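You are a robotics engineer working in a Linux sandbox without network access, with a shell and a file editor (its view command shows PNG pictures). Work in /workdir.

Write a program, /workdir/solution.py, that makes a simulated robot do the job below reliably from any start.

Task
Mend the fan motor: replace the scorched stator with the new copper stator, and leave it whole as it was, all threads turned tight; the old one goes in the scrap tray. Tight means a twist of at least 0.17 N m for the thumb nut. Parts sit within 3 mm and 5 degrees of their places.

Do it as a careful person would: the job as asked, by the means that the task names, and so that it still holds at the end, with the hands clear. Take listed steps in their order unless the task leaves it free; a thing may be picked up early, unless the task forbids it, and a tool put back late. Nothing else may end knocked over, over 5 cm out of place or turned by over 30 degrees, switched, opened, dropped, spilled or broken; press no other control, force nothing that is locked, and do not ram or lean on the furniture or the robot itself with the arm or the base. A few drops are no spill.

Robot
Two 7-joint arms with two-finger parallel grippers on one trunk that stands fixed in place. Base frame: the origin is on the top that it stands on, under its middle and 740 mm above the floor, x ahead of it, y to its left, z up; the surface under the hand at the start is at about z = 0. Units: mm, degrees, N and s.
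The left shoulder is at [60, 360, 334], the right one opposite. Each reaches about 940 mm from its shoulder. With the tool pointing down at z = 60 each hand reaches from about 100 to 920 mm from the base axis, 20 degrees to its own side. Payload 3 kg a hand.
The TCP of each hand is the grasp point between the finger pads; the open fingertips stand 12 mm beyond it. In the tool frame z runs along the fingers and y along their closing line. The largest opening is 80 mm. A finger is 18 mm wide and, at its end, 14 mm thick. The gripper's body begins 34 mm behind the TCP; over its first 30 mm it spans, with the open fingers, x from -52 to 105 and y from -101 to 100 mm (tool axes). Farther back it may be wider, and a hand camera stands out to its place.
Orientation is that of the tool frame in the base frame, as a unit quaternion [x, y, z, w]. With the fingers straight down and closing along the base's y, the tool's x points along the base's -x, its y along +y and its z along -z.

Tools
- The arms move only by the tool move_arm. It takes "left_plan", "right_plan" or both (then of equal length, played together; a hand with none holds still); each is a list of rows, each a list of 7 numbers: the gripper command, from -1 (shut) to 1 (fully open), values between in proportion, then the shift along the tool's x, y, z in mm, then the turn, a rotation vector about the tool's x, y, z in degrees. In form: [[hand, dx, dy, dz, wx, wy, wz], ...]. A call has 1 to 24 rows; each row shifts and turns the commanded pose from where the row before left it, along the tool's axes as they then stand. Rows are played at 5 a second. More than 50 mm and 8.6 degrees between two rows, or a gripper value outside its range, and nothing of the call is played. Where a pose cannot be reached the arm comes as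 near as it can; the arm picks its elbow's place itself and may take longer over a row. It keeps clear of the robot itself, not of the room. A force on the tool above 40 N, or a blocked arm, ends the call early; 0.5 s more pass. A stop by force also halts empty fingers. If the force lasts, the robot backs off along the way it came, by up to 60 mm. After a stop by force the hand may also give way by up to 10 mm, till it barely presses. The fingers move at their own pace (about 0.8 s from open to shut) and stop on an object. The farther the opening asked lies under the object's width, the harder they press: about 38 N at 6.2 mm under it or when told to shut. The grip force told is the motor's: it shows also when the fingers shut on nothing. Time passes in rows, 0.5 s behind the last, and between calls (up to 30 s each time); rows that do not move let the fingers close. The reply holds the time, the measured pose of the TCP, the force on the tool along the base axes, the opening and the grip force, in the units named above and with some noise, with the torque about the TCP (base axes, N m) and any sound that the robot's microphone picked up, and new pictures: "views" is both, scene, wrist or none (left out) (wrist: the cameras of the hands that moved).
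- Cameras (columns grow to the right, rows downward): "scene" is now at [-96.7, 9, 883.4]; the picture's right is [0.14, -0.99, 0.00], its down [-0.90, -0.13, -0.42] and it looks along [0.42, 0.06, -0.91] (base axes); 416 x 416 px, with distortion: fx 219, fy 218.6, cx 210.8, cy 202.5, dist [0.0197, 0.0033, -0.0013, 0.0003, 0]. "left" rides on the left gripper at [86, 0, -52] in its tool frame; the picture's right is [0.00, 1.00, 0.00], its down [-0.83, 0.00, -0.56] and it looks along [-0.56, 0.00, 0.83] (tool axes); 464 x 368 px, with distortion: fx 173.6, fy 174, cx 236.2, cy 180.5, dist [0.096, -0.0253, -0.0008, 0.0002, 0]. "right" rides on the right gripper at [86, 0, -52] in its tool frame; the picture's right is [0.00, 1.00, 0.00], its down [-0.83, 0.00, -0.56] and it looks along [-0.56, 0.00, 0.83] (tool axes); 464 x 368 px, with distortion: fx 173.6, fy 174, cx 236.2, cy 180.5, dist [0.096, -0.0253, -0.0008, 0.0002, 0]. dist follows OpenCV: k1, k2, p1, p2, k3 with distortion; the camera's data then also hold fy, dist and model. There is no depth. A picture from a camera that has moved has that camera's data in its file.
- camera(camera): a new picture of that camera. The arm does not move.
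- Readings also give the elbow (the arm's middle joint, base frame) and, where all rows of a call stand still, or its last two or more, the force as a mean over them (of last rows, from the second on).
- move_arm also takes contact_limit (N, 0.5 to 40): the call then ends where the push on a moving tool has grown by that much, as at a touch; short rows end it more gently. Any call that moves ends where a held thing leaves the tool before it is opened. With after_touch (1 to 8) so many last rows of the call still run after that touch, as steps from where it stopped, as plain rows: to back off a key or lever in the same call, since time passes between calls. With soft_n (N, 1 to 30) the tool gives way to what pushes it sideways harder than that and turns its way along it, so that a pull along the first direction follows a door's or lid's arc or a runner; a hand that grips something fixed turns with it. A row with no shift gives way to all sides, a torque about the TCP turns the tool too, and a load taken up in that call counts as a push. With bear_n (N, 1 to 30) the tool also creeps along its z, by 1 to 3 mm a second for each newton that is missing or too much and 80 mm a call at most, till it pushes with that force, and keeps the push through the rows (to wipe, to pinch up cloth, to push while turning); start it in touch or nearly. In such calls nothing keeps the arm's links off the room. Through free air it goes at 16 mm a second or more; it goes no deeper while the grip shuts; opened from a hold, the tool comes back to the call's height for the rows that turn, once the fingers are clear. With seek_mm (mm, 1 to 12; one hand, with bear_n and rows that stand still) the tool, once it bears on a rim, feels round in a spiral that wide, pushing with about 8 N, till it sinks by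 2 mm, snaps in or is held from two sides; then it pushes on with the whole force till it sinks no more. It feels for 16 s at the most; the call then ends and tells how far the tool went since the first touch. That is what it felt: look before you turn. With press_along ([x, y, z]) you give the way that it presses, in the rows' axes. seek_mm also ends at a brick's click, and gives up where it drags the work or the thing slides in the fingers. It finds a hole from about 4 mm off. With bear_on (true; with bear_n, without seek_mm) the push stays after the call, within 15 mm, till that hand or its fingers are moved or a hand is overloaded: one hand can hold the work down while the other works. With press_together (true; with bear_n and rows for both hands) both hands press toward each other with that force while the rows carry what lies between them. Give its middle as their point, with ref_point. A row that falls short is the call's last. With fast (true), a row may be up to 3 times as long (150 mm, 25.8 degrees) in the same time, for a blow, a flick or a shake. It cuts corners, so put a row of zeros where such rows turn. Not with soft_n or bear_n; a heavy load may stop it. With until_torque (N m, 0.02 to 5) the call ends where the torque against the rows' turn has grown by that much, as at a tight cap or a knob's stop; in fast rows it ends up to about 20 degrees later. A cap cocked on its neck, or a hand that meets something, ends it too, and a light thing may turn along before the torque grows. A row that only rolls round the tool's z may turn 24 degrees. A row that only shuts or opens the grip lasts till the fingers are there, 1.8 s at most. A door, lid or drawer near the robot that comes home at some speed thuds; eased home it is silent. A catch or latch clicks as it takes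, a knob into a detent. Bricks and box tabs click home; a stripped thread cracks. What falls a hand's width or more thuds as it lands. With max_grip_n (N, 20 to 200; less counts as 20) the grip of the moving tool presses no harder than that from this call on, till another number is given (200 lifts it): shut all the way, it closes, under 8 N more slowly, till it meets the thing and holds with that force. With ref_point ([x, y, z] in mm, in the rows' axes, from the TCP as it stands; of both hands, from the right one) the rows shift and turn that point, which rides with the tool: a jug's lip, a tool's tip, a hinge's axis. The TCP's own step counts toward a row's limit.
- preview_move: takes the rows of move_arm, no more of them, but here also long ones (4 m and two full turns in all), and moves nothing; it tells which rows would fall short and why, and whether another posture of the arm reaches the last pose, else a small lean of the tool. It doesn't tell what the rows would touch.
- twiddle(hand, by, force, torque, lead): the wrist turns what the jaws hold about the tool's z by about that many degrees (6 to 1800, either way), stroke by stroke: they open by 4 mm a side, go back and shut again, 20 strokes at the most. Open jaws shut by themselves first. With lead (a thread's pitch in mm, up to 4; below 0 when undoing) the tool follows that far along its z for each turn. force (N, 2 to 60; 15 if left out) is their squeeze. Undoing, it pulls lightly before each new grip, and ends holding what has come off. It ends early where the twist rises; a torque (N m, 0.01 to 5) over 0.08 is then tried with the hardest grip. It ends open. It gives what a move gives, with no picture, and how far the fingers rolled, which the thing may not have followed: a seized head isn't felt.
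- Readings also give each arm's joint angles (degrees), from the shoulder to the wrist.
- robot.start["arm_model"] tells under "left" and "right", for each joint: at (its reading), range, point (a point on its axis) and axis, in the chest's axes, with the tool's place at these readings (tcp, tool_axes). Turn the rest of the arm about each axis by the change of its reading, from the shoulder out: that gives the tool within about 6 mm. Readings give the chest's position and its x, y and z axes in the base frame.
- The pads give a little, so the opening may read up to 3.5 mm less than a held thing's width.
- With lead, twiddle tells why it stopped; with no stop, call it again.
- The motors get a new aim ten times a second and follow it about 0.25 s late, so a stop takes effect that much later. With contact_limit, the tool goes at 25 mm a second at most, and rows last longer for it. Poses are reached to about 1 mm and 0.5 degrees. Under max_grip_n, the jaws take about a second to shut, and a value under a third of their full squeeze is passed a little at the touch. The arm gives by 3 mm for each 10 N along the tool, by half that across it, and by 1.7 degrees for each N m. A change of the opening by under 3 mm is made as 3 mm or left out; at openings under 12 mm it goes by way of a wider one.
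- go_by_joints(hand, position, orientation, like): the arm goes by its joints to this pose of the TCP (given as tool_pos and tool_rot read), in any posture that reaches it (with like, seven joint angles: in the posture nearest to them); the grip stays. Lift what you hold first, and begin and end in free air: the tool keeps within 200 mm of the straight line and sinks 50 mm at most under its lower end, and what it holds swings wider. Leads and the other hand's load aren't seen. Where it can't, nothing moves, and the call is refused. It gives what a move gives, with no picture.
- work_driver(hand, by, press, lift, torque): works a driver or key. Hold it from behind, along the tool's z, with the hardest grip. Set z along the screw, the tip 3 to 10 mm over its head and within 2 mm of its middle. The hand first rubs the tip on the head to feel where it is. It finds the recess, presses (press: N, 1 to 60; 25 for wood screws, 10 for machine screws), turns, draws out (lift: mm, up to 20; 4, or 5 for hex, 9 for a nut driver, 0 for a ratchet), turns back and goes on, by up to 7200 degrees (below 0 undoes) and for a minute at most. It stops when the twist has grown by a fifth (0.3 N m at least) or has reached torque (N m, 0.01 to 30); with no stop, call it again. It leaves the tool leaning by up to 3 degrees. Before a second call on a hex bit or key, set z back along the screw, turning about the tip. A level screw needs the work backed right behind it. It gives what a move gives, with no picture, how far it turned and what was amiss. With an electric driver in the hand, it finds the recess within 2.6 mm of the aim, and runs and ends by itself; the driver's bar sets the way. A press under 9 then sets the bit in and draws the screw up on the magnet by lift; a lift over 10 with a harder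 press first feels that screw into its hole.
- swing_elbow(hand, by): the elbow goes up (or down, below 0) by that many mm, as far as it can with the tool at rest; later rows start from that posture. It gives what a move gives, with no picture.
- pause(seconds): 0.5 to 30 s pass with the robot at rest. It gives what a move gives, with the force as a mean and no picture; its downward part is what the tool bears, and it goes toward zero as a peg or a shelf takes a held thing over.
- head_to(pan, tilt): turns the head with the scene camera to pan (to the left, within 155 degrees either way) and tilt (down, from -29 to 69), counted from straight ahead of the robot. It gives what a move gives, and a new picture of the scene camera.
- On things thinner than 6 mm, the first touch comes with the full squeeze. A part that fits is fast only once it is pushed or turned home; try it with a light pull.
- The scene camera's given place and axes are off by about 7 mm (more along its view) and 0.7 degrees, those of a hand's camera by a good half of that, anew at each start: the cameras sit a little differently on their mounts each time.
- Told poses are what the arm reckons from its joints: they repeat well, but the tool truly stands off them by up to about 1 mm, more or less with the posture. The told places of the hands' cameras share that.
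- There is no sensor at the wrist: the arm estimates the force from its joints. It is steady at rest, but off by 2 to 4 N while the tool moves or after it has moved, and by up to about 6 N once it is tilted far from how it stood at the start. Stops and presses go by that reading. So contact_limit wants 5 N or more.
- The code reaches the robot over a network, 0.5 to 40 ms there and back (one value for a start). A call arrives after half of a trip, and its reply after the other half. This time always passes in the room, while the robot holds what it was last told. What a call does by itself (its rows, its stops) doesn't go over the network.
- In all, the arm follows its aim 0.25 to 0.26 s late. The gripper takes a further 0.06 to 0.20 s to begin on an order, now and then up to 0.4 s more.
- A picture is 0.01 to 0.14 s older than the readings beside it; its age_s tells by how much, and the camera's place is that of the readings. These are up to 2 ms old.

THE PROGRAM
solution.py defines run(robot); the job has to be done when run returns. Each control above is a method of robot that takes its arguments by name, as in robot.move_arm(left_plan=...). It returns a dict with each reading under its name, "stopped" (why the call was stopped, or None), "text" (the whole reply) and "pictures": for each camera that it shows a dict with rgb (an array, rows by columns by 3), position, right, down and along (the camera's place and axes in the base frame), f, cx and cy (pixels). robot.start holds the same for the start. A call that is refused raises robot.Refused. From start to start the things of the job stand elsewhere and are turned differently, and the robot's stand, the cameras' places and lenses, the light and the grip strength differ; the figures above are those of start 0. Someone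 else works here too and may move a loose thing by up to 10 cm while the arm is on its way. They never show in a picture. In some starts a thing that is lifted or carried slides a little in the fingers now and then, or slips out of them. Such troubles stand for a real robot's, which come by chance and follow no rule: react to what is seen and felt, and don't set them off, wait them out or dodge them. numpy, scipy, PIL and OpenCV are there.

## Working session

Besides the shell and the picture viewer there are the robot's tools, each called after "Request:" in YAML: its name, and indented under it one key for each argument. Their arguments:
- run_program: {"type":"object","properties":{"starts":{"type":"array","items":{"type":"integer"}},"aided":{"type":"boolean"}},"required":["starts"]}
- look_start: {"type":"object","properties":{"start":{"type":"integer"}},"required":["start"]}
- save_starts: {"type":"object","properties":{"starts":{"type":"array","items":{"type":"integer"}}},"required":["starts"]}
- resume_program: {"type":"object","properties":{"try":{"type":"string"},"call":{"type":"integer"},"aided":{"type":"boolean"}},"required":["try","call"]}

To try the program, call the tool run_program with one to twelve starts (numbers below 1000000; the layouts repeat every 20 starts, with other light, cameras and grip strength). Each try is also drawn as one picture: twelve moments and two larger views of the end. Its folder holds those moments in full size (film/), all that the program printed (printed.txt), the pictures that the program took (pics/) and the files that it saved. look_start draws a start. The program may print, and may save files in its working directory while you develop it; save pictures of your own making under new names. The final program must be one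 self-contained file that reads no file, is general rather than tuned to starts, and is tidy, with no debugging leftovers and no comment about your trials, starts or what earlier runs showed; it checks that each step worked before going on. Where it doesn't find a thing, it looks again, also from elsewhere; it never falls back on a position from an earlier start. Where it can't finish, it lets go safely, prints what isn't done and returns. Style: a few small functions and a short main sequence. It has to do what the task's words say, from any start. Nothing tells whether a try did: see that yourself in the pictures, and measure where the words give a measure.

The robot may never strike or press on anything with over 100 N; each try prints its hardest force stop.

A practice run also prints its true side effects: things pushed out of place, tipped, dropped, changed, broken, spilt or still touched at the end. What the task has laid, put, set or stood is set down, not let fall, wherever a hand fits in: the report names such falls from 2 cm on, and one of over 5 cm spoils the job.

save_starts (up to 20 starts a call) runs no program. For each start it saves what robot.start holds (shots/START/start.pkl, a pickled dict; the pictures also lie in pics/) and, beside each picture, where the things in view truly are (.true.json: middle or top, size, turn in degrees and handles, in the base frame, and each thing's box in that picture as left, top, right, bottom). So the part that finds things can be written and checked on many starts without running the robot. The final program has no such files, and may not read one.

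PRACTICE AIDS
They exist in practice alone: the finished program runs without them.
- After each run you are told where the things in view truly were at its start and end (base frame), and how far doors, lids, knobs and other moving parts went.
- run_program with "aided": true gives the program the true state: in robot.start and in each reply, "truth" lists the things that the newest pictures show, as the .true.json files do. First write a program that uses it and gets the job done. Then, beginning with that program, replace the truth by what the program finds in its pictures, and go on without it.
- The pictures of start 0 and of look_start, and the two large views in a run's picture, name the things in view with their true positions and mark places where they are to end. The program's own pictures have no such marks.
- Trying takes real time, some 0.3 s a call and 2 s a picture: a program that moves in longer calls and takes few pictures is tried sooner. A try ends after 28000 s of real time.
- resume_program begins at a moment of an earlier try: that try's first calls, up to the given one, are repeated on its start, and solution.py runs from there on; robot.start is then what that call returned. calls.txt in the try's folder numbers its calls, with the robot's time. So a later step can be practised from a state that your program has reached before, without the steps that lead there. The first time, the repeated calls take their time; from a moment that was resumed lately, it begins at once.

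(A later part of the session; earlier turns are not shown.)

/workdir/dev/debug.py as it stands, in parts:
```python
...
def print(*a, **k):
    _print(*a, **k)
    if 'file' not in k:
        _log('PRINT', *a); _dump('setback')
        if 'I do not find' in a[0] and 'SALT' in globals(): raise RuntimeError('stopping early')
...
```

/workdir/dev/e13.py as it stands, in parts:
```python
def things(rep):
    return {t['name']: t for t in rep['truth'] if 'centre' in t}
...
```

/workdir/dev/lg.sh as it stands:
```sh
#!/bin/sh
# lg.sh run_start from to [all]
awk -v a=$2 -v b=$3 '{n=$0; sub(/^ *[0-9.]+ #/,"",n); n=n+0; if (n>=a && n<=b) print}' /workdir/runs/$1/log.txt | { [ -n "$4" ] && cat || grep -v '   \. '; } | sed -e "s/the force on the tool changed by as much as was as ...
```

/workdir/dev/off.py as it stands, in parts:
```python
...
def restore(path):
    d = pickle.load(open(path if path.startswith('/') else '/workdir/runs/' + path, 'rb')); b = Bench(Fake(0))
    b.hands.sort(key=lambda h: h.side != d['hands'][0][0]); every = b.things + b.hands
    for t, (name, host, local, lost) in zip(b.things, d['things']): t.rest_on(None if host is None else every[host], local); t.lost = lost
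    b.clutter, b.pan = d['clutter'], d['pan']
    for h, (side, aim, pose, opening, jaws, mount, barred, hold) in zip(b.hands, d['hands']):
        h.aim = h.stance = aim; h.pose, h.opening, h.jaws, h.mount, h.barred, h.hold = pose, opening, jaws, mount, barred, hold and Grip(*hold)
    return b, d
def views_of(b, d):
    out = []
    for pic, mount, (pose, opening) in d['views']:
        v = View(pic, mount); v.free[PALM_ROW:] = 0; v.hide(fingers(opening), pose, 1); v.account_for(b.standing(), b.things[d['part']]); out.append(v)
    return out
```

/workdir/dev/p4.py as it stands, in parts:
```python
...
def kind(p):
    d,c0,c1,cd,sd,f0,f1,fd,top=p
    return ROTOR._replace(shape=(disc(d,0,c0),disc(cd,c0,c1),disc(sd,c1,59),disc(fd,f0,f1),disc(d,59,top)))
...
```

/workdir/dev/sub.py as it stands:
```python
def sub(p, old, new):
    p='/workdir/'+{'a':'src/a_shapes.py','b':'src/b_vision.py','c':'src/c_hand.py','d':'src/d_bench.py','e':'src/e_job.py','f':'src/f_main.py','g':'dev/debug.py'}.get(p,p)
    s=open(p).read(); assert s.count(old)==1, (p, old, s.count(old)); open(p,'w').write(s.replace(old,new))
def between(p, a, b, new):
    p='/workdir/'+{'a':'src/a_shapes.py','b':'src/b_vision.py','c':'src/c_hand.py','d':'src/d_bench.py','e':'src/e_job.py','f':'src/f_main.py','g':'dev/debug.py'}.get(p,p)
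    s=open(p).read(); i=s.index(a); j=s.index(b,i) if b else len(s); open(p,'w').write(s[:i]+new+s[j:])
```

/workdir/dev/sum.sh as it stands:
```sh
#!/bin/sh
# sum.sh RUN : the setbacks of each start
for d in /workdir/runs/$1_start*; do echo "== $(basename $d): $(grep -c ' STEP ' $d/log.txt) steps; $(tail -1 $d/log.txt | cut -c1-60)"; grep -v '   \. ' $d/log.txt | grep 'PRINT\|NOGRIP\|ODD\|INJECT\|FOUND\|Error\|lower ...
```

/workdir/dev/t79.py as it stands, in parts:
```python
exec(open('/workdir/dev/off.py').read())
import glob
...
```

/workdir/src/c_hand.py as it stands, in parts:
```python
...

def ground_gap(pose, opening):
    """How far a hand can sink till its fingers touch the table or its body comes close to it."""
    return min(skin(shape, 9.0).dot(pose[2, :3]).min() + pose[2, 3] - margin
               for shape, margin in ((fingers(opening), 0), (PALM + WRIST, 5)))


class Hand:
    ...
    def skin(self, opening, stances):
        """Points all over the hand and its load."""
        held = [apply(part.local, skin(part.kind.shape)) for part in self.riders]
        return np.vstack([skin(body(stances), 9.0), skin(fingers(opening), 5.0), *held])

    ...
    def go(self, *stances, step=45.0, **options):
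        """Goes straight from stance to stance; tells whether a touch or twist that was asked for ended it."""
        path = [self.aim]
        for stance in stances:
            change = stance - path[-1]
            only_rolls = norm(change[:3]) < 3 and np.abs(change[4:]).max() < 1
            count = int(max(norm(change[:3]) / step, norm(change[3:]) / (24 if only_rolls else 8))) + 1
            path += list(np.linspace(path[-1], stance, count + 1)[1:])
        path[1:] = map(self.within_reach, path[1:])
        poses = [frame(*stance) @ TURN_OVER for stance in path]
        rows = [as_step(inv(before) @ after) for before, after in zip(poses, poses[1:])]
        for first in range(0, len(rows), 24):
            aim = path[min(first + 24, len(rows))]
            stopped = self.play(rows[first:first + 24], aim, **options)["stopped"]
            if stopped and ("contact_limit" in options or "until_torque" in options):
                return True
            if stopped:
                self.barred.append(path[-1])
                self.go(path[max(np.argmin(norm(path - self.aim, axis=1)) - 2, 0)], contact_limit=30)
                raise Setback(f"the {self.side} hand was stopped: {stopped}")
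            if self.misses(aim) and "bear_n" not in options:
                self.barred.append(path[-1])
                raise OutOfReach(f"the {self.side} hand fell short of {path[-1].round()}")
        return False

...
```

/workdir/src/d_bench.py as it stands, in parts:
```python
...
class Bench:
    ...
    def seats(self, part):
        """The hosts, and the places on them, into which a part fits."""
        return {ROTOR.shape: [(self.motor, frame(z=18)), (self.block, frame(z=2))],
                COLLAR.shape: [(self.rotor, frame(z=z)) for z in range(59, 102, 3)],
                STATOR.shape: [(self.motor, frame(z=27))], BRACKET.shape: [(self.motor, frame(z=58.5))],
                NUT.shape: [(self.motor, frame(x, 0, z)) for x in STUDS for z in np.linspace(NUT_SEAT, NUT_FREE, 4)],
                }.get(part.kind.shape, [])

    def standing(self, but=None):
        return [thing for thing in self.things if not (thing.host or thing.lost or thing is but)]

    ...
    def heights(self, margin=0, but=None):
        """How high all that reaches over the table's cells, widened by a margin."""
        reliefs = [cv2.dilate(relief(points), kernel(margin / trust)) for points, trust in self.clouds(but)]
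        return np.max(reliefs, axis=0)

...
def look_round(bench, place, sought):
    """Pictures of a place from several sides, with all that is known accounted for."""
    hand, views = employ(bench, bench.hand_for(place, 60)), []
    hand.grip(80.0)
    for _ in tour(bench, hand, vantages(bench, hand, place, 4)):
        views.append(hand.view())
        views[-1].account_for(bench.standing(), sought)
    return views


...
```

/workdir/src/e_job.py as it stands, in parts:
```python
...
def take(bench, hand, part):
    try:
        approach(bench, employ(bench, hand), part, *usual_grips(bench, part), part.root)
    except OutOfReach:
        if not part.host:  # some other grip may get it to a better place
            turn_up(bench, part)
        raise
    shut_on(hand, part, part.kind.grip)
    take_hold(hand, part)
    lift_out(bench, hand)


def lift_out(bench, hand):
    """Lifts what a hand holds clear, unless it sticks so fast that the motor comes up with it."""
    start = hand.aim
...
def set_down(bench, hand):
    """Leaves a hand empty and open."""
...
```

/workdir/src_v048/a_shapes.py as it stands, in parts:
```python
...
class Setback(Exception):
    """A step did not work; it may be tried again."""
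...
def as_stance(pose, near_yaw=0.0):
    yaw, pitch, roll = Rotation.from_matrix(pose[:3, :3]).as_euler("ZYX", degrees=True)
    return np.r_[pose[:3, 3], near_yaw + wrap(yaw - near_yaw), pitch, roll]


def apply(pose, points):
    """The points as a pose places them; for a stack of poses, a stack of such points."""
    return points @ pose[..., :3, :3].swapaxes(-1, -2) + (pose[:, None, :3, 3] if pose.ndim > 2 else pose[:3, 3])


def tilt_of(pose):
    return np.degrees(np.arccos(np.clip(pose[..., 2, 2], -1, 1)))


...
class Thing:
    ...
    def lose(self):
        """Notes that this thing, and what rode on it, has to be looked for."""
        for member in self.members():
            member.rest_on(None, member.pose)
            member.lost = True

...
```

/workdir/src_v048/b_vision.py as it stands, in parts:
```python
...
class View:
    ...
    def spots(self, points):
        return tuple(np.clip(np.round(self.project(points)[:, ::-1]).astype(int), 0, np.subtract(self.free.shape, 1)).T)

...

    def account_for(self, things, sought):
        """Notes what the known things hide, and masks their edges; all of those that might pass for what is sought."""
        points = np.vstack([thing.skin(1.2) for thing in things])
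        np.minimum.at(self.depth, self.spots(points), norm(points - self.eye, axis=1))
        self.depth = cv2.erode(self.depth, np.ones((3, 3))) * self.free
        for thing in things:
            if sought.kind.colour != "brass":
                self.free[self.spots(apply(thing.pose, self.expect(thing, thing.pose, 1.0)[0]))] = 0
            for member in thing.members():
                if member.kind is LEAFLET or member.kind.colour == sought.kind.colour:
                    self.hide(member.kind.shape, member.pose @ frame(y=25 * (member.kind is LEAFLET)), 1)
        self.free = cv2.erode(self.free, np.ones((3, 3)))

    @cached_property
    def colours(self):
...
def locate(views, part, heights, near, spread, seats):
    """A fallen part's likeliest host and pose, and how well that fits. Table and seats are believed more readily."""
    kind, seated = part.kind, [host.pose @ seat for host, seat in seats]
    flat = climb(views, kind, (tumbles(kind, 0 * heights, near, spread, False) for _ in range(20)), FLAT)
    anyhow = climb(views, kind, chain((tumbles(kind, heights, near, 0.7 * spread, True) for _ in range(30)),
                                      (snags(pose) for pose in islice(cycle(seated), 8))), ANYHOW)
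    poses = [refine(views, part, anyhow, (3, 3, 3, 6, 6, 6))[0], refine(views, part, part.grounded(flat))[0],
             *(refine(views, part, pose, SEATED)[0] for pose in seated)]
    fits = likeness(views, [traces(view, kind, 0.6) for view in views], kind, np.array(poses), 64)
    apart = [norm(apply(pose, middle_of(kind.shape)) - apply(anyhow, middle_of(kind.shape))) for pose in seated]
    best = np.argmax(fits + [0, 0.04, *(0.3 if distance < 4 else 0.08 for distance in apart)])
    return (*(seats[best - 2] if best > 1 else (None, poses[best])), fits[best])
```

```bash
cd /workdir && python3 - <<'EOF'
import sys; sys.path.insert(0,'dev')
from sub import *
sub('b', '''    def account_for(self, things, sought):
        """Notes what the known things hide, and masks their edges; all of those that might pass for what is sought."""
        points = np.vstack([thing.skin(1.2) for thing in things])
''', '''    def account_for(self, things, clutter, sought):
        """Notes what the known things hide, and masks their edges; all of those that might pass for what is sought."""
        points, tidy_pixels = np.vstack([thing.skin(1.2) for thing in things]), np.ones_like(self.free)
        tidy_pixels[self.spots(clutter)] = 0
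''')
sub('b', '''        self.free = cv2.erode(self.free, np.ones((3, 3)))

''', '''        self.free = cv2.erode(self.free, np.ones((3, 3))) & cv2.erode(tidy_pixels, np.ones((17, 17)))

''')
sub('d', 'account_for(bench.standing(), sought)', 'account_for(bench.standing(), bench.clutter, sought)')
sub('dev/off.py', 'account_for(b.standing(), b.things', 'account_for(b.standing(), b.clutter, b.things')
sub('c', '''        path = [self.aim]
        for stance in stances:
            change = stance - path[-1]
            only_rolls = norm(change[:3]) < 3 and np.abs(change[4:]).max() < 1
            count = int(max(norm(change[:3]) / step, norm(change[3:]) / (24 if only_rolls else 8))) + 1
            path += list(np.linspace(path[-1], stance, count + 1)[1:])
        path[1:] = map(self.within_reach, path[1:])
''', '''        path = in_steps(self.aim, map(self.within_reach, in_steps(self.aim, stances, step)[1:]), step)
''')
sub('c', '''def ground_gap(pose, opening):''', '''def in_steps(start, stances, step):
    """The way from a start through the stances, cut into steps that a row can take."""
    path = [start]
    for stance in stances:
        change = stance - path[-1]
        only_rolls = norm(change[:3]) < 3 and np.abs(change[4:]).max() < 1
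        count = int(max(norm(change[:3]) / step, norm(change[3:]) / (24 if only_rolls else 8))) + 1
        path += list(np.linspace(path[-1], stance, count + 1)[1:])
    return path


def ground_gap(pose, opening):''')
EOF
sed -i 's/tidy_pixels/uncluttered/g' src/b_vision.py; ./build.sh; N=30 W=170 dev/sum.sh 051 | sed -n 1,200p | awk '/== 051_start236/,/== 051_start237/; /== 051_start231/,/== 051_start232/'
```

```text
1758 solution.py
== 051_start231: 12 steps; 1867.2 #909 END cpu 494
 194.2 #106 INJECT thumb nut
 202.2 #111 ! the thumb nut slipped out of the fingers.
 281.4 #136 FOUND thumb nut None [65 66 5] tilt 0 fit 0.88 err [ 0.2 1.6 -1.6] yaw 0 tilt 0
 322.7 #143 ODD thumb nut 23 [364 25 18 133 -5 -0] o 22.8 rest 0
 356.3 #163 FOUND thumb nut None [168 61 5] tilt 0 fit 0.92 err [ 0.7 1.1 -1.5] yaw 0 tilt 0
 569.1 #292 INJECT bracket
 577.6 #297 ! the bracket slipped out of the fingers.
 647 #320 FOUND bracket None [122 113 17] tilt 79 fit 0.54 err [ 4.4 0.5 -2.8] yaw 0.5 tilt 90
 688.5 #329 ODD bracket 8 [380 -9 16 -1 -1 0] o 7.9 rest 84
 722.4 #350 FOUND bracket None [267 252 18] tilt 90 fit 0.55 err [ 0.9 0.9 -1.4] yaw 0.4 tilt 90
 761.9 #358 ODD bracket 8 [482 -181 19 180 -5 -0] o 7.9 rest 84
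 802.8 #383 FOUND bracket None [265 257 19] tilt 90 fit 0.51 err [-1.2 -0.1 -0.8] yaw -0 tilt 90
 842.7 #391 ODD bracket 8 [525 -191 19 105 -5 -0] o 7.9 rest 84
 880.7 #415 FOUND bracket None [264 257 19] tilt 90 fit 0.53 err [-0.4 1.8 -0.9] yaw 0.3 tilt 90
 922.1 #423 ODD bracket 26 [476 -224 22 30 -25 0] o 25.4 rest 6
 971.1 #450 FOUND bracket None [263 255 24] tilt 0 fit 0.79 err [ 0.1 1.4 -0.7] yaw 0.3 tilt 0
1047.3 #488 INJECT rotor
1055.6 #493 ! the rotor slipped out of the fingers.
1098.9 #512 FOUND rotor None [-177 -32 37] tilt 46 fit 0.42 err [1. 1.4 0.5] yaw 0 tilt 48
1145.5 #521 FOUND collar rotor [-185 -29 45] tilt 46 fit 0.55 err [0.1 0.2 0.1] yaw 0 tilt 48
1182.9 #525 ! the right hand fell short of [342. 320. 101. 58. 21. -1.].
1218.2 #533 ! the right hand fell short of [342. 320. 101. 238. -21. 1.].
1259.3 #545 ODD rotor 8 [336 312 67 59 -8 -1] o 7.3 rest 0
1301.1 #569 FOUND rotor rotor block [-213 -51 55] tilt 0 fit 0.39 err [-1.4 2.1 0.6] yaw 0 tilt 0
1361.6 #581 FOUND collar rotor [-213 -51 67] tilt 0 fit 0.67 err [-0.4 2.1 0.6] yaw 0 tilt 0
== 051_start232: 12 steps; 1809.2 #895 END cpu 394
== 051_start236: 12 steps; 2179.5 #1082 END cpu 611
 199.1 #106 INJECT thumb nut
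 205.7 #111 ! the thumb nut slipped out of the fingers.
 285.2 #137 FOUND thumb nut None [-46 -107 5] tilt 0 fit 0.86 err [-1.1 0. -1.7] yaw 0 tilt 0
 325.1 #144 ODD thumb nut 23 [271 -0 19 162 20 -0] o 23 rest 0
 371.9 #169 FOUND thumb nut None [107 -129 5] tilt 0 fit 0.89 err [-0.7 -0.1 -1.8] yaw 0 tilt 0
 408.8 #174 ! the thumb nut is not where it was.
 493.7 #202 FOUND thumb nut None [77 -69 5] tilt 0 fit 0.90 err [-1.4 0.5 -1.6] yaw 0 tilt 0
 533.7 #209 ODD thumb nut 23 [385 -55 16 82 -10 -0] o 22.7 rest 0
 572.6 #233 FOUND thumb nut None [97 -131 4] tilt 0 fit 0.90 err [-0.7 0.3 -2. ] yaw 0 tilt 0
 749.6 #332 INJECT thumb nut
 755.2 #337 ! the thumb nut slipped out of the fingers.
 832.5 #362 FOUND thumb nut None [279 5 2] tilt 10 fit 0.83 err [-0.8 0.7 -5.2] yaw 0 tilt 180
 832.5 #362 NOGRIP thumb nut
 832.5 #362 NOGRIP thumb nut
 832.5 #362 ! I cannot get at the thumb nut.
 896.7 #375 FOUND thumb nut None [279 5 5] tilt 180 fit 0.89 err [-0.3 0. -1.1] yaw 0 tilt 180
 896.7 #375 NOGRIP thumb nut
 940.4 #383 ODD thumb nut 23 [583 -124 16 30 -20 -0] o 21.8 rest 0
 977.9 #406 FOUND thumb nut None [183 -68 1] tilt 2 fit 0.91 err [-0.9 0.7 -5.6] yaw 0 tilt 180
1154.7 #518 INJECT new stator
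1161.4 #523 ! the new stator slipped out of the fingers.
1206.8 #544 FOUND new stator None [-186 -25 18] tilt 0 fit 0.64 err [-0.8 0.1 -1.2] yaw -0.6 tilt 0
1541.8 #761 ! the thumb nut does not take on its thread.
1605.7 #802 ! the thumb nut does not take on its thread.
1671.1 #843 ! the thumb nut does not take on its thread.
1720.3 #875 ! the thumb nut slipped out of the fingers.
1759.6 #892 FOUND thumb nut None [161 -71 6] tilt 180 fit 0.87 err [-1.3 0.2 -0.9] yaw 0 tilt 180
1800.4 #899 ODD thumb nut 23 [449 -103 13 73 -0 -0] o 22.9 rest 159
1839.7 #924 FOUND thumb nut None [103 -130 5] tilt 180 fit 0.88 err [-0.7 0. -1. ] yaw 0 tilt 180
1878.4 #931 ODD thumb nut 23 [366 -112 13 208 0 -0] o 21.6 rest 159
== 051_start237: 6 steps; 1179.6 #497 END cpu 285
```

```bash
cd /workdir && W=150 dev/lg.sh 051_start236 728 762 all | cut -c1-170; echo; W=200 dev/lg.sh 051_start236 875 1090 | grep -v 'spot\|inhand\|range' | cut -c1-170
```

```text
1498.8 #728 r move 1 grip [332.8 84.5 110.5 -138.5 0.1 0.1] o 22.5 F [-1.8 1.8 0.3] Tz 0.07 q [50 17 7 133 -4 29 -159] 
1499.7 #729 r move 1 {'until_torque': 0.22} [333.0 84.7 110.4 -138.8 0.1 0.1] o 22.7 F [-0.7 1.4 0.2] Tz 0.25 q [50 17 7 133 -5 29 -159] ['stopped in 
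1500.4 #730 r move 1 [332.9 84.6 110.4 -148.6 0.1 0.0] o 23.0 F [-1.2 0.5 0.4] Tz 0.26 q [51 17 6 133 -4 29 -149] 
1501.3 #731 r move 1 [332.9 84.5 110.4 -149.1 -0.0 0.1] o 34.0 F [-1.3 1.1 -0.1] Tz 0.11 q [51 17 6 133 -4 29 -149] 
1502.1 #732 r move 1 pic [332.9 84.5 110.4 -149.1 -0.0 0.1] o 34.0 F [-1.1 1.0 0.0] Tz 0.11 q [51 17 6 133 -4 29 -149] 
1502.1 #732 spot motor True [0.56] [368.7 53.8 0.1 -39.4] err [-1.3 -0.2 0.1] yaw -0.4 tilt 0
1503.0 #733 r move 1 pic [332.9 84.6 110.4 -149.1 0.1 0.1] o 34.0 F [-1.2 1.0 0.0] Tz 0.12 q [51 17 6 133 -4 29 -149] 
1503.0 #733 inhand thumb nut fit 0.86 seen [ 1.1 -0.5 -16. 109.7 0. 0.4] kept [-48. 0. 94.2 0. 0. 0. ] err [-1.3 0.3 0.3] yaw 0.0 tilt 0
1504.2 #734 r move 3 [332.2 84.2 150.6 -149.1 0.1 0.1] o 34.0 F [0.1 -0.1 0.5] Tz 0.13 q [50 12 7 133 -3 34 -150] 
1504.2 #734 STEP screw_on ['thumb nut'] cpu 438
1505.3 #736 r move 1 [332.2 84.4 150.7 -149.1 -0.0 0.1] o 45.0 F [0.1 0.2 0.3] Tz 0.13 q [50 12 7 133 -3 34 -150] 
1510.8 #737 r move 24 [425.1 -112.9 63.5 75.0 -0.1 0.2] o 45.0 F [-0.7 0.7 -0.2] Tz 0.05 q [45 16 -9 147 9 16 -48] 
1511.6 #738 r move 1 pic [425.1 -112.9 64.0 75.0 -0.1 0.2] o 45.0 F [-0.6 0.8 -0.3] Tz 0.04 q [45 16 -9 147 9 16 -48] 
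1511.6 #738 spot thumb nut True [0.77] [ 427.5 -114.3 -0.9 30. ] err [-1.5 -2.3 -0.9] yaw 0.0 tilt 180
1512.3 #739 r move 1 [427.5 -114.6 50.4 75.2 -0.1 0.2] o 45.0 F [-0.2 0.0 0.4] Tz 0.09 q [43 18 -8 146 10 15 -49] 
1514.7 #740 r move 9 cl [427.6 -114.3 15.1 75.1 0.1 -0.3] o 45.0 F [-0.1 -0.3 -0.3] Tz 0.06 q [42 25 -5 145 12 10 -50] 
1515.4 #741 r move 1 pic [427.7 -114.4 15.3 75.1 0.1 -0.3] o 45.0 F [0.0 -0.2 -0.4] Tz 0.06 q [42 25 -5 145 12 10 -50] 
1515.4 #741 spot thumb nut True [0.65] [ 427.3 -114.1 -2.2 30. ] err [-1.7 -2.1 -2.2] yaw 0.0 tilt 180
1516.2 #742 r move 1 [427.6 -114.3 13.7 74.9 0.0 0.0] o 45.0 F [-0.6 0.7 -0.6] Tz 0.01 q [41 25 -5 145 12 10 -50] 
1517.3 #743 r move 1 grip [427.7 -114.3 13.8 74.9 0.0 0.0] o 21.4 F [-0.3 0.6 -0.3] Tz 0.0 q [41 25 -5 145 12 10 -50] 
1518.0 #744 r move 1 pic [427.7 -114.3 13.8 74.9 0.0 0.0] o 21.4 F [-0.4 0.6 -0.1] Tz 0.01 q [41 25 -5 145 12 10 -50] 
1518.0 #744 inhand thumb nut fit 0.52 seen [ 0.3 0. -14.7 0. -1. -0. ] kept [ 0.1 0. -16. 0. 0. 0. ] err [-0.3 -2.2 -2.2] yaw 0.0 tilt 180
1519.0 #745 r move 2 [427.4 -114.2 23.6 74.9 -0.1 0.1] o 21.4 F [-0.6 0.3 -0.9] Tz -0.08 q [42 23 -5 145 12 11 -49] 
1519.8 #746 r move 1 [427.6 -114.3 26.6 74.9 0.0 0.0] o 21.4 F [-0.5 0.6 -1.0] Tz -0.04 q [42 22 -6 145 11 11 -49] 
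1520.5 #747 r move 1 pic [427.5 -114.3 26.4 74.9 0.0 0.0] o 21.4 F [-0.5 0.6 -1.1] Tz -0.04 q [42 22 -6 145 11 11 -49] 
1520.5 #747 inhand thumb nut fit 0.52 seen [ 0.2 0. -14.8 -0. -0.8 0. ] kept [ 0.1 0. -16. 0. 0. 0. ] err [-0.5 -3.2 -2.6] yaw 0.0 tilt 180
1520.5 #747 inhand thumb nut fit 0.64 seen [ 4.8 0.1 -17.6 -0. -6.6 0. ] kept [ 0.1 0. -16. 0. 0. 0. ] err [-0.5 -3.2 -2.6] yaw 0.0 tilt 180
1520.5 #747 range [-25. 210.]
1521.7 #749 r move 1 [427.5 -114.4 37.4 74.9 0.0 0.0] o 21.4 F [-0.5 0.1 -0.4] Tz 0.01 q [42 20 -6 146 11 13 -49] 
1526.6 #750 r move 22 [375.9 6.2 132.3 -149.9 0.2 0.1] o 21.4 F [0.2 -0.2 -0.5] Tz -0.08 q [25 10 22 140 -8 29 -154] 
1527.3 #751 r move 1 pic [375.9 6.0 132.2 -149.9 0.2 0.1] o 21.4 F [0.2 -0.3 -0.6] Tz -0.07 q [25 10 22 140 -8 29 -154] 
1527.3 #751 spot motor True [0.65] [369. 53.7 0.4 -39.2] err [-1. -0.3 0.4] yaw -0.2 tilt 0
1528.3 #752 r move 1 pic [375.9 6.0 132.2 -149.9 0.2 0.1] o 21.4 F [0.3 -0.4 -0.6] Tz -0.06 q [25 10 22 140 -8 29 -154] 
1528.3 #752 inhand thumb nut fit 0.64 seen [ 0.2 -0.1 -14.7 -0. -0.7 0. ] kept [ 0.1 0. -16. 0. 0. 0. ] err [ 2.9 2. -1.8] yaw 0.0 tilt 180
1528.3 #752 inhand thumb nut fit 0.62 seen [ -1.4 -0.1 -13.7 0. -0.2 0. ] kept [ 0.1 0. -16. 0. 0. 0. ] err [ 2.9 2. -1.8] yaw 0.0 tilt 180
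1529.7 #753 r move 4 [406.2 23.7 132.0 -149.4 0.2 0.1] o 21.4 F [-1.3 -0.5 -1.3] Tz -0.06 q [25 14 21 134 -10 32 -155] 
1532.3 #754 r move 10 cl [406.3 23.6 117.8 -149.4 0.2 0.1] o 21.4 F [-0.8 0.2 0.5] Tz -0.07 q [25 16 21 134 -12 30 -154] ["stopped in row 10: TOUCH
1533.8 #755 r move 6 cl [406.5 23.9 117.8 -149.4 -0.3 0.3] o 21.4 F [-1.2 0.6 -0.4] Tz -0.09 q [25 17 21 133 -12 31 -154] ["stopped in row 5: TOUCH
1533.8 #755 lower True [ 0.2 0.5 0.6 -0.1 -0.3 0.3]
1537.3 #756 r move 10 {'bear_n': 4} [406.7 23.5 117.8 -24.8 -0.0 0.4] o 21.4 F [-1.8 -1.1 7.1] Tz -0.01 q [59 16 -11 134 6 29 68] 
1538.6 #757 r move 4 cl [406.4 23.2 121.3 -24.6 -0.2 0.4] o 21.4 F [-1.3 0.2 -0.6] Tz 0.01 q [59 15 -11 134 6 30 68] 
1539.4 #758 r move 1 pic [406.4 23.2 121.2 -24.6 -0.2 0.4] o 21.4 F [-1.3 0.2 -0.6] Tz 0.02 q [59 15 -11 134 6 30 68] 
1539.4 #758 inhand thumb nut fit 0.54 seen [ 0.4 0. -15.8 -0. -1.7 0. ] kept [ -0. 0. -16. 0. 0. 0.] err [-2.6 1.2 -1.8] yaw 0.0 tilt 179
1540.3 #759 r move 2 [406.3 22.9 130.7 -24.6 -0.1 0.2] o 21.4 F [-0.3 0.2 -1.2] Tz -0.03 q [60 14 -11 134 5 31 68] 
1541.1 #760 r move 1 [406.3 23.0 130.6 -24.6 -0.2 0.4] o 21.4 F [-0.3 0.1 -1.1] Tz -0.02 q [60 14 -11 134 5 31 68] 
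1541.8 #761 r move 1 pic [406.3 23.0 130.6 -24.6 -0.2 0.4] o 21.4 F [-0.3 0.2 -1.1] Tz -0.03 q [60 14 -11 134 5 31 68] 
1541.8 #761 inhand thumb nut fit 0.56 seen [ 0.3 0. -15.6 -0. -1.3 0. ] kept [ -0. 0. -16. 0. 0. 0.] err [-2.7 1. -2.4] yaw 0.0 tilt 179
1541.8 #761 inhand thumb nut fit 0.60 seen [ 5.6 0. -18.3 -0. -3.4 0. ] kept [ -0. 0. -16. 0. 0. 0.] err [-2.7 1. -2.4] yaw 0.0 tilt 179
1541.8 #761 PRINT Trying again: the thumb nut does not take on its thread.

1720.3 #875 PRINT Trying again: the thumb nut slipped out of the fingers.
1742.7 #883 LOST thumb nut at [152.0 -63.0 20.0]
1759.6 #892 locate thumb nut 4 70 None [451.1 -103.9 -3.6 80.7 2.0 -12.2] fit 0.92 err [-0.3 -0.4 -3.8] yaw 0.0 tilt 180
1759.6 #892 locate thumb nut 4 25 None [448.7 -102.8 13.1 88.5 -0.0 -180.0] fit 0.87 err [-1.3 0.2 -0.9] yaw 0.0 tilt 180
1759.6 #892 FOUND thumb nut None [161.0 -71.0 6.0] tilt 180 fit 0.87 err [-1.3 0.2 -0.9] yaw 0.0 tilt 180
1800.4 #899 ODD thumb nut 23 [449.0 -103.0 13.0 73.0 -0.0 -0.0] o 22.9 rest 159
1810.8 #908 lower True [-0.3 0.4 -1. 0.2 -0.1 0.1]
1813.1 #910 LOST thumb nut at [104.0 -127.0 17.0]
1839.7 #924 locate thumb nut 4 70 None [366.3 -112.0 13.0 -2.9 0.0 -180.0] fit 0.88 err [-0.7 0. -1. ] yaw 0.0 tilt 180
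1839.7 #924 locate thumb nut 4 25 None [366.3 -112.0 13.0 -2.4 0.0 -180.0] fit 0.88 err [-0.7 0. -1. ] yaw 0.0 tilt 180
1839.7 #924 FOUND thumb nut None [103.0 -130.0 5.0] tilt 180 fit 0.88 err [-0.7 0. -1. ] yaw 0.0 tilt 180
1878.4 #931 ODD thumb nut 23 [366.0 -112.0 13.0 208.0 0.0 -0.0] o 21.6 rest 159
1892.7 #941 lower True [ 0.2 0.3 -1.8 -0.2 0.1 -0.1]
1895.0 #943 LOST thumb nut at [104.0 -127.0 17.0]
1918.2 #955 locate thumb nut 4 70 None [365.8 -113.5 13.2 103.7 -0.0 180.0] fit 0.87 -
1918.2 #955 locate thumb nut 4 25 None [365.8 -113.5 13.3 82.8 -0.0 -180.0] fit 0.87 -
1918.2 #955 FOUND thumb nut None [103.0 -132.0 6.0] tilt 180 fit 0.87 -
1961.3 #963 ODD thumb nut 23 [366.0 -113.0 15.0 -22.0 45.0 0.0] o 22.9 rest 111
1977.9 #974 lower True [-0. 0.4 -0.7 -0.1 0. 0.1]
1980.2 #976 LOST thumb nut at [98.0 -132.0 15.0]
2002.4 #988 locate thumb nut 4 70 None [345.5 -101.8 -1.4 -157.4 0.0 -0.0] fit 0.93 err [-0.5 0.2 -1.4] yaw 0.0 tilt 0
2002.4 #988 locate thumb nut 4 25 None [345.5 -101.8 -1.4 -157.7 0.0 -0.0] fit 0.93 err [-0.5 0.2 -1.4] yaw 0.0 tilt 0
2002.4 #988 FOUND thumb nut None [80.0 -136.0 5.0] tilt 0 fit 0.93 err [-0.5 0.2 -1.4] yaw 0.0 tilt 0
2062.8 #1010 lower True [-0.3 -0.4 -0.9 -0.1 0.1 -0.1]
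2170.2 #1079 STEP put_back [] cpu 611
2179.5 #1082 END cpu 611
```

```bash
cd /workdir && python3 - <<'EOF'
import sys; sys.path.insert(0,'dev')
from sub import *
sub('b', '''    best = np.argmax(fits + [0, 0.04, *(0.3 if distance < 4 else 0.08 for distance in apart)])
''', '''    sunk = max(-1.5 - apply(poses[0], skin(kind.shape))[:, 2].min(), 0)
    best = np.argmax(fits + [-0.04 * sunk, 0.04, *(0.3 if distance < 4 else 0.08 for distance in apart)])
''')
sub('e', '''    lift_out(bench, hand)
    raise Setback("the thumb nut does not take on its thread")
''', '''    lift_out(bench, hand)
    set_down(bench, hand)
    nut.lose()  # it may be upside down
    raise Setback("the thumb nut does not take on its thread")
''')
EOF
cat > dev/x60.py <<'EOF'
import sys, glob; sys.path.insert(0, '/workdir/dev')
from off import *
from multiprocessing import Pool
HALF = {'collar': 5, 'new stator': 20, 'scorched stator': 20, 'rotor': 53, 'bracket': 24.3, 'thumb nut': 7}
NAMES = {'collar': 'thrust collar', 'new stator': 'copper stator', 'bracket': 'bearing bracket'}
def one(p):
    try: b, d = restore(p)
    except Exception as e: return p + ' ERR'
    part = b.things[d['part']]
    ts = [t for t in d['truth'] if t['name'] == NAMES.get(part.name, part.name) and 'centre' in t]
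    if not ts: return None
    host, local, fit = locate(views_of(b, d), part, cv2.erode(b.heights(), np.ones((2, 2))), d['near'], d['spread'], b.seats(part))
    pose = host.pose @ local if host else local
    c = apply(pose, np.array([0, 0, HALF[part.name]])); t = min(ts, key=lambda t: norm(c - t['centre']))
    e = c - t['centre']; tt = tilt_of(pose)
    bad = norm(e) > 4.5 or (abs(tt - t['tilt']) > 15 and 'stator' not in part.name)
    return '%s %-28s %-10s fit %.2f err %s tilt %.0f/%s' % ('BAD' if bad else 'ok ', p[14:], part.name, fit, e, tt, t['tilt'])
if __name__ == '__main__':
    ps = sorted(sum((glob.glob('/workdir/runs/%s_start*/loc25*.pkl' % r) for r in sys.argv[1:]), []))
    cv2.setNumThreads(1)
    with Pool(4) as pool: out = [o for o in pool.map(one, ps) if o]
    print(len(out), 'cases;', sum(o.startswith('ok') for o in out), 'ok'); print('\n'.join(o for o in out if not o.startswith('ok')))
EOF
nproc; ls runs/05[01]_start*/loc25*.pkl | wc -l; OMP_NUM_THREADS=1 OPENBLAS_NUM_THREADS=1 timeout 560 python3 dev/x60.py 050 051
```

```text
2
148
```

```bash
cd /workdir && sed -i 's/Pool(4)/Pool(2)/' dev/x60.py && (OMP_NUM_THREADS=1 OPENBLAS_NUM_THREADS=1 nohup python3 dev/x60.py 050 051 > /tmp/x60.out 2>&1 &) ; ls runs/051_start237/*.pkl; W=200 N=40 dev/sum.sh 051 | awk '/== 051_start237/,/== 051_start238/' | cut -c1-150 | head -24
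```

```text
runs/051_start237/loc25_0225.pkl
runs/051_start237/loc25_0257.pkl
runs/051_start237/loc25_0433.pkl
runs/051_start237/loc25_0454.pkl
runs/051_start237/loc25_0467.pkl
runs/051_start237/loc25_0481.pkl
runs/051_start237/loc25_0494.pkl
runs/051_start237/loc70_0216.pkl
runs/051_start237/loc70_0257.pkl
runs/051_start237/loc70_0420.pkl
runs/051_start237/loc70_0445.pkl
runs/051_start237/loc70_0467.pkl
runs/051_start237/loc70_0481.pkl
runs/051_start237/loc70_0494.pkl
runs/051_start237/nogrip_0454.pkl
runs/051_start237/nogrip_0467.pkl
runs/051_start237/nogrip_0481.pkl
runs/051_start237/nogrip_0494.pkl
runs/051_start237/setback_0200.pkl
runs/051_start237/setback_0403.pkl
runs/051_start237/setback_0454.pkl
runs/051_start237/setback_0467.pkl
runs/051_start237/setback_0481.pkl
runs/051_start237/setback_0494.pkl
== 051_start237: 6 steps; 1179.6 #497 END cpu 285
 323.7 #195 INJECT bracket
 331.2 #200 ! the bracket slipped out of the fingers.
 406.9 #225 FOUND bracket None [-2 -62 33] tilt 18 fit 0.64 err [-0.3 -0.2 -0.9] yaw -0.4 tilt 18
 445.5 #232 ODD bracket 26 [291 87 61 140 20 19] o 25.3 rest 0
 490.2 #257 FOUND bracket None [-8 318 24] tilt 0 fit 0.81 err [-0.6 -0.5 -0.7] yaw 0.3 tilt 0
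 756.2 #398 INJECT new stator
 765.7 #403 ! the new stator slipped out of the fingers.
 944 #454 FOUND new stator None [-76 151 27] tilt 90 fit 0.49 err [-1.2 0.1 -0.5] yaw 0.5 tilt 90
 944 #454 NOGRIP new stator
 944 #454 ! I cannot get at the new stator.
1008.1 #467 FOUND new stator None [-75 153 27] tilt 90 fit 0.51 err [-0.4 -0.2 -0.2] yaw 0.3 tilt 90
1008.1 #467 NOGRIP new stator
1008.1 #467 ! I cannot get at the new stator.
1074.8 #481 FOUND new stator None [-77 153 27] tilt 90 fit 0.51 err [-0.4 -0.2 -0.3] yaw 0.3 tilt 90
1074.8 #481 NOGRIP new stator
1074.8 #481 ! I cannot get at the new stator.
1141.2 #494 FOUND new stator None [-76 153 27] tilt 90 fit 0.51 err [-0.4 -0.3 -0.3] yaw 0.2 tilt 90
1141.2 #494 NOGRIP new stator
1141.2 #494 PRINT Giving up: I cannot get at the new stator. 
== 051_start238: 12 steps; 1050.5 #650 END cpu 133
```

```bash
cd /workdir && sleep 420; cat /tmp/x60.out; grep -l "slipped\|not where" runs/04[4-9]_start*/printed.txt 2>/dev/null
```

```text
runs/044_start121/printed.txt
runs/046_start116/printed.txt
runs/046_start121/printed.txt
runs/046_start74/printed.txt
runs/046_start93/printed.txt
runs/046_start94/printed.txt
runs/046_start95/printed.txt
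runs/046_start96/printed.txt
runs/047_start200/printed.txt
runs/047_start202/printed.txt
runs/047_start207/printed.txt
runs/047_start210/printed.txt
runs/049_start213/printed.txt
runs/049_start216/printed.txt
runs/049_start218/printed.txt
runs/049_start219/printed.txt
runs/049_start220/printed.txt
runs/049_start221/printed.txt
```

```bash
cd /workdir && for f in runs/04[4679]_start*/printed.txt; do [ -s $f ] && echo "$(dirname $f | cut -c6-): $(sed 's/Trying again: the //' $f | tr '\n' ' ' | cut -c1-160)"; done; sleep 200; cat /tmp/x60.out; pgrep -f x60 | wc -l
```

```text
044_start116: fingers did not close on the thumb nut. 
044_start121: thumb nut slipped out of the fingers. 
046_start116: thumb nut slipped out of the fingers. 
046_start121: bracket slipped out of the fingers. 
046_start74: thumb nut is not where it was. 
046_start93: new stator is not where it was. 
046_start94: bracket slipped out of the fingers. 
046_start95: new stator slipped out of the fingers. thumb nut is not where it was. thumb nut slipped out of the fingers. 
046_start96: thumb nut slipped out of the fingers. rotor slipped out of the fingers. 
046_start98: bracket does not go into its place. bracket does not go into its place. bracket does not go into its place. Giving up: the bracket does not go into its place. N
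047_start200: bracket slipped out of the fingers. 
047_start202: bracket slipped out of the fingers. thumb nut slipped out of the fingers. 
047_start207: rotor slipped out of the fingers. 
047_start210: new stator is not where it was. 
049_start213: bracket slipped out of the fingers. 
049_start216: thumb nut is not where it was. 
049_start218: thumb nut slipped out of the fingers. 
049_start219: bracket is not where it was. 
049_start220: thumb nut is not where it was. 
049_start221: thumb nut is not where it was. 
3
```

```bash
cd /workdir && for i in $(seq 56); do pgrep -f x60.py >/dev/null || break; sleep 10; done; cat /tmp/x60.out
```

```text
(no output)
```

```bash
cd /workdir && ls runs/051_start237/pics | tail -5; cat > /tmp/t1.py <<'EOF'
import sys; sys.path.insert(0, '/workdir/dev')
from off import *
b, d = restore('051_start237/nogrip_0494.pkl'); part = b.things[d['part']]
for t in b.standing(): print(t.name, as_stance(t.pose), t.middle)
h = b.heights(); img = np.uint8(np.clip(h * 2.5 + 40 * (h > 0), 0, 255))[::-1, ::-1]
cv2.imwrite('/tmp/h.png', cv2.resize(img, None, fx=2, fy=2, interpolation=0))
v = d
EOF
python3 /tmp/t1.py
```

```text
545_right.png
547_right.json
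547_right.png
549_right.json
549_right.png
leaflet [553.  161.5 132.2 -97.3  -0.   60.5] [553.  161.5 132.2]
scrap tray [ 290.  -170.5   -0.8  -89.8   -0.     0. ] [ 290.  -170.5   10.2]
motor [ 317.    25.2    0.6 -149.    -0.    -0. ] [317.   25.2  52.6]
rotor block [359.2 270.    0.  -89.9   0.    0. ] [359.2 270.   10. ]
new stator [ 478.5  -75.3   27.7 -116.8    0.    90. ] [460.8 -66.4  27.7]
bracket [199.3 128.3   0.4  45.2   0.   -0. ] [199.3 128.3  24.7]
thumb nut [ 303.   179.6   -0.  -135.     0.    -0. ] [303.  179.6   7.1]
thumb nut [ 389.2 -124.6    0.2  165.    -0.    -0. ] [ 389.2 -124.6    7.3]
```

View /tmp/h.png

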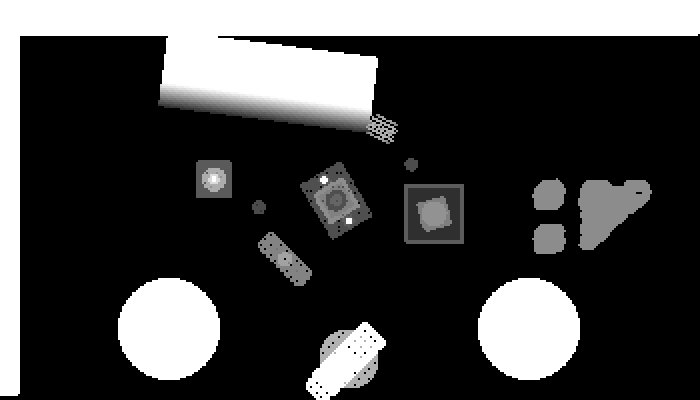

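```bash
cd /workdir && for d in runs/03[5-9]_start* runs/04*_start* runs/05*_start*; do g=$(grep -h 'Giving up\|Error' $d/log.txt 2>/dev/null | tail -1 | sed 's/.*PRINT//; s/Not done.*//' | cut -c1-90); n=$(grep -c NOGRIP $d/log.txt 2>/dev/null); i=$(grep -c INJECT $d/log.txt 2>/dev/null); [ -n "$g" ] && echo "$(basename $d) inj=$i nogrip=$n $g"; done; echo; cat runs/04*_start*/log.txt runs/05*_start*/log.txt | grep -c 'INJECT'; grep -c NOGRIP runs/04*_start*/log.txt runs/05*_start*/log.txt | grep -v ':0'; cat /tmp/x60.out
```

```text
035_start39 inj=0 nogrip=0  Giving up: the right hand fell short of [ 22. 156. 220. 164.   0.   0.]. 
036_start57 inj=0 nogrip=0  Giving up: the right hand fell short of [ 281. -176.  150.   30.    0.   -0.]. 
036_start59 inj=0 nogrip=0  Giving up: the right hand fell short of [ 237. -129.  150.   75.   -0.   -0.]. 
037_start39 inj=0 nogrip=0  Giving up: the right hand has no room at [ 20. 145.]. 
037_start52 inj=0 nogrip=0  Giving up: the right hand fell short of [144. 221.  77. 126.  -0.   0.]. 
037_start57 inj=0 nogrip=8  Giving up: I cannot get at the thumb nut. 
037_start59 inj=0 nogrip=0  Giving up: the right hand fell short of [ 21. 156. 166. 244.   0.  -0.]. 
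037_start79 inj=0 nogrip=0  Giving up: the right hand fell short of [ 21. 156. 160. 164.   0.  -0.]. 
037_start99 inj=0 nogrip=0  Giving up: the right hand has no room at [ 18. 145.]. 
039_start57 inj=0 nogrip=0  Giving up: the right hand fell short of [ 85.  89.  86. 226.   0.  -0.]. 
040_start42 inj=0 nogrip=0  Giving up: the new stator is not where it was. 
041_start66 inj=0 nogrip=0  Giving up: the right hand was stopped: stopped in row 2 (right hand): the force on the to
046_start98 inj=0 nogrip=0  Giving up: the bracket does not go into its place. 
050_start232 inj=3 nogrip=0  Giving up: the right hand has no room at [243. -67.]. 
050_start233 inj=1 nogrip=0  Giving up: the left hand has no room at [280. 504.]. 
051_start233 inj=2 nogrip=1  Giving up: a move of the right hand was refused: row 4 steps farther than a row can; noth
051_start237 inj=2 nogrip=4  Giving up: I cannot get at the new stator. 

69
runs/041_start69/log.txt:1
runs/043_start90/log.txt:2
runs/050_start224/log.txt:2
runs/050_start226/log.txt:1
runs/050_start230/log.txt:1
runs/050_start231/log.txt:2
runs/050_start234/log.txt:1
runs/051_start233/log.txt:1
runs/051_start236/log.txt:3
runs/051_start237/log.txt:4
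```

```bash
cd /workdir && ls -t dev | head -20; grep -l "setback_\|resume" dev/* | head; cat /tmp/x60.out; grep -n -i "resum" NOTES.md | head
```

```text
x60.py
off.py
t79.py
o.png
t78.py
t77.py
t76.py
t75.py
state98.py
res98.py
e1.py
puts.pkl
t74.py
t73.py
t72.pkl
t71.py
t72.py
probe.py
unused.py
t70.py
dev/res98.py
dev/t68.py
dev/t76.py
```

```bash
cd /workdir && cat dev/res98.py | cut -c1-220; head -c 400 dev/state98.py; echo; grep -n "" runs/051_start237/calls.txt | sed -n '402,405p;453,456p' | cut -c1-150; grep PRINT runs/051_start237/log.txt | cut -c1-90
```

```text
# ======== resume harness ========
_B = Bench
def survey(bench):
    import pickle
    d = pickle.load(open('/workdir/runs/046_start98/setback_0347.pkl', 'rb')) if False else STATE
    bench.hands.sort(key=lambda h: h.side != 'right')
    for t, (name, host, local) in zip(bench.things, d['things']):
        t.rest_on(None if host is None else bench.things[host] if host < 11 else None, np.array(local))
    bench.clutter, bench.pan = np.array(d['clutter']).reshape(-1, 3), d['pan']
    h = bench.hand
    h.mount, h.calibrated, h.jaws, h.hold = np.array(d['mount']), True, 0, ROTOR.grip
    bench.motor.local = frame(228.1, 135.8, 0.5, -65.6); bench.block.local = frame(358.7, 370.5, 0.7, -89.8)
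    bench.bracket.rest_on(None, frame(452.8, -64.8, 1.4, 119.8))
    bench.rotor.rest_on(h, frame(0.7, 0, -85.6)); h.seen = frame(-0.5, 0.1, -85.4, 0, 0.8, 0)
    check_hold(h, bench.rotor)
_persist = persist
_skip = [6]
def persist(step, bench, *a):
    _skip[0] -= 1
    if _skip[0] < 0: return _persist(step, bench, *a)

STATE = {'things': [('leaflet', None, [[-0.0746, 0.4911, -0.8679, 576.0562], [-0.9972, -0.0367, 0.0649, 250.3171], [-0.0, 0.8704, 0.4924, 133.1699], [0.0, 0.0, 0.0, 1.0]]), ('scrap tray', None, [[-0.0013, 1.0, -0.0, 289.2437], [-1.0, -0.0013, -0.0, -69.7067], [-0.0, 0.0, 1.0, 0.8478], [0.0, 0.0, 0.0, 1.0]]), ('motor', None, [[0.4129, 0.9108, -0.0, 227.3768], [-0.9108, 0.4129, -0.0, 136.6307], [-0
402:402 764.6 s move_arm
403:403 765.7 s move_arm
404:404 770.6 s move_arm
405:405 771.8 s move_arm
453:453 943.2 s move_arm
454:454 944.0 s move_arm
455:455 976.9 s move_arm
456:456 980.0 s go_by_joints
 331.2 #200 PRINT Trying again: the bracket slipped out of the fingers.
 765.7 #403 PRINT Trying again: the new stator slipped out of the fingers.
 944.0 #454 PRINT Trying again: I cannot get at the new stator.
1008.1 #467 PRINT Trying again: I cannot get at the new stator.
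1074.8 #481 PRINT Trying again: I cannot get at the new stator.
1141.2 #494 PRINT Giving up: I cannot get at the new stator. Not done: fit the new stator;
```

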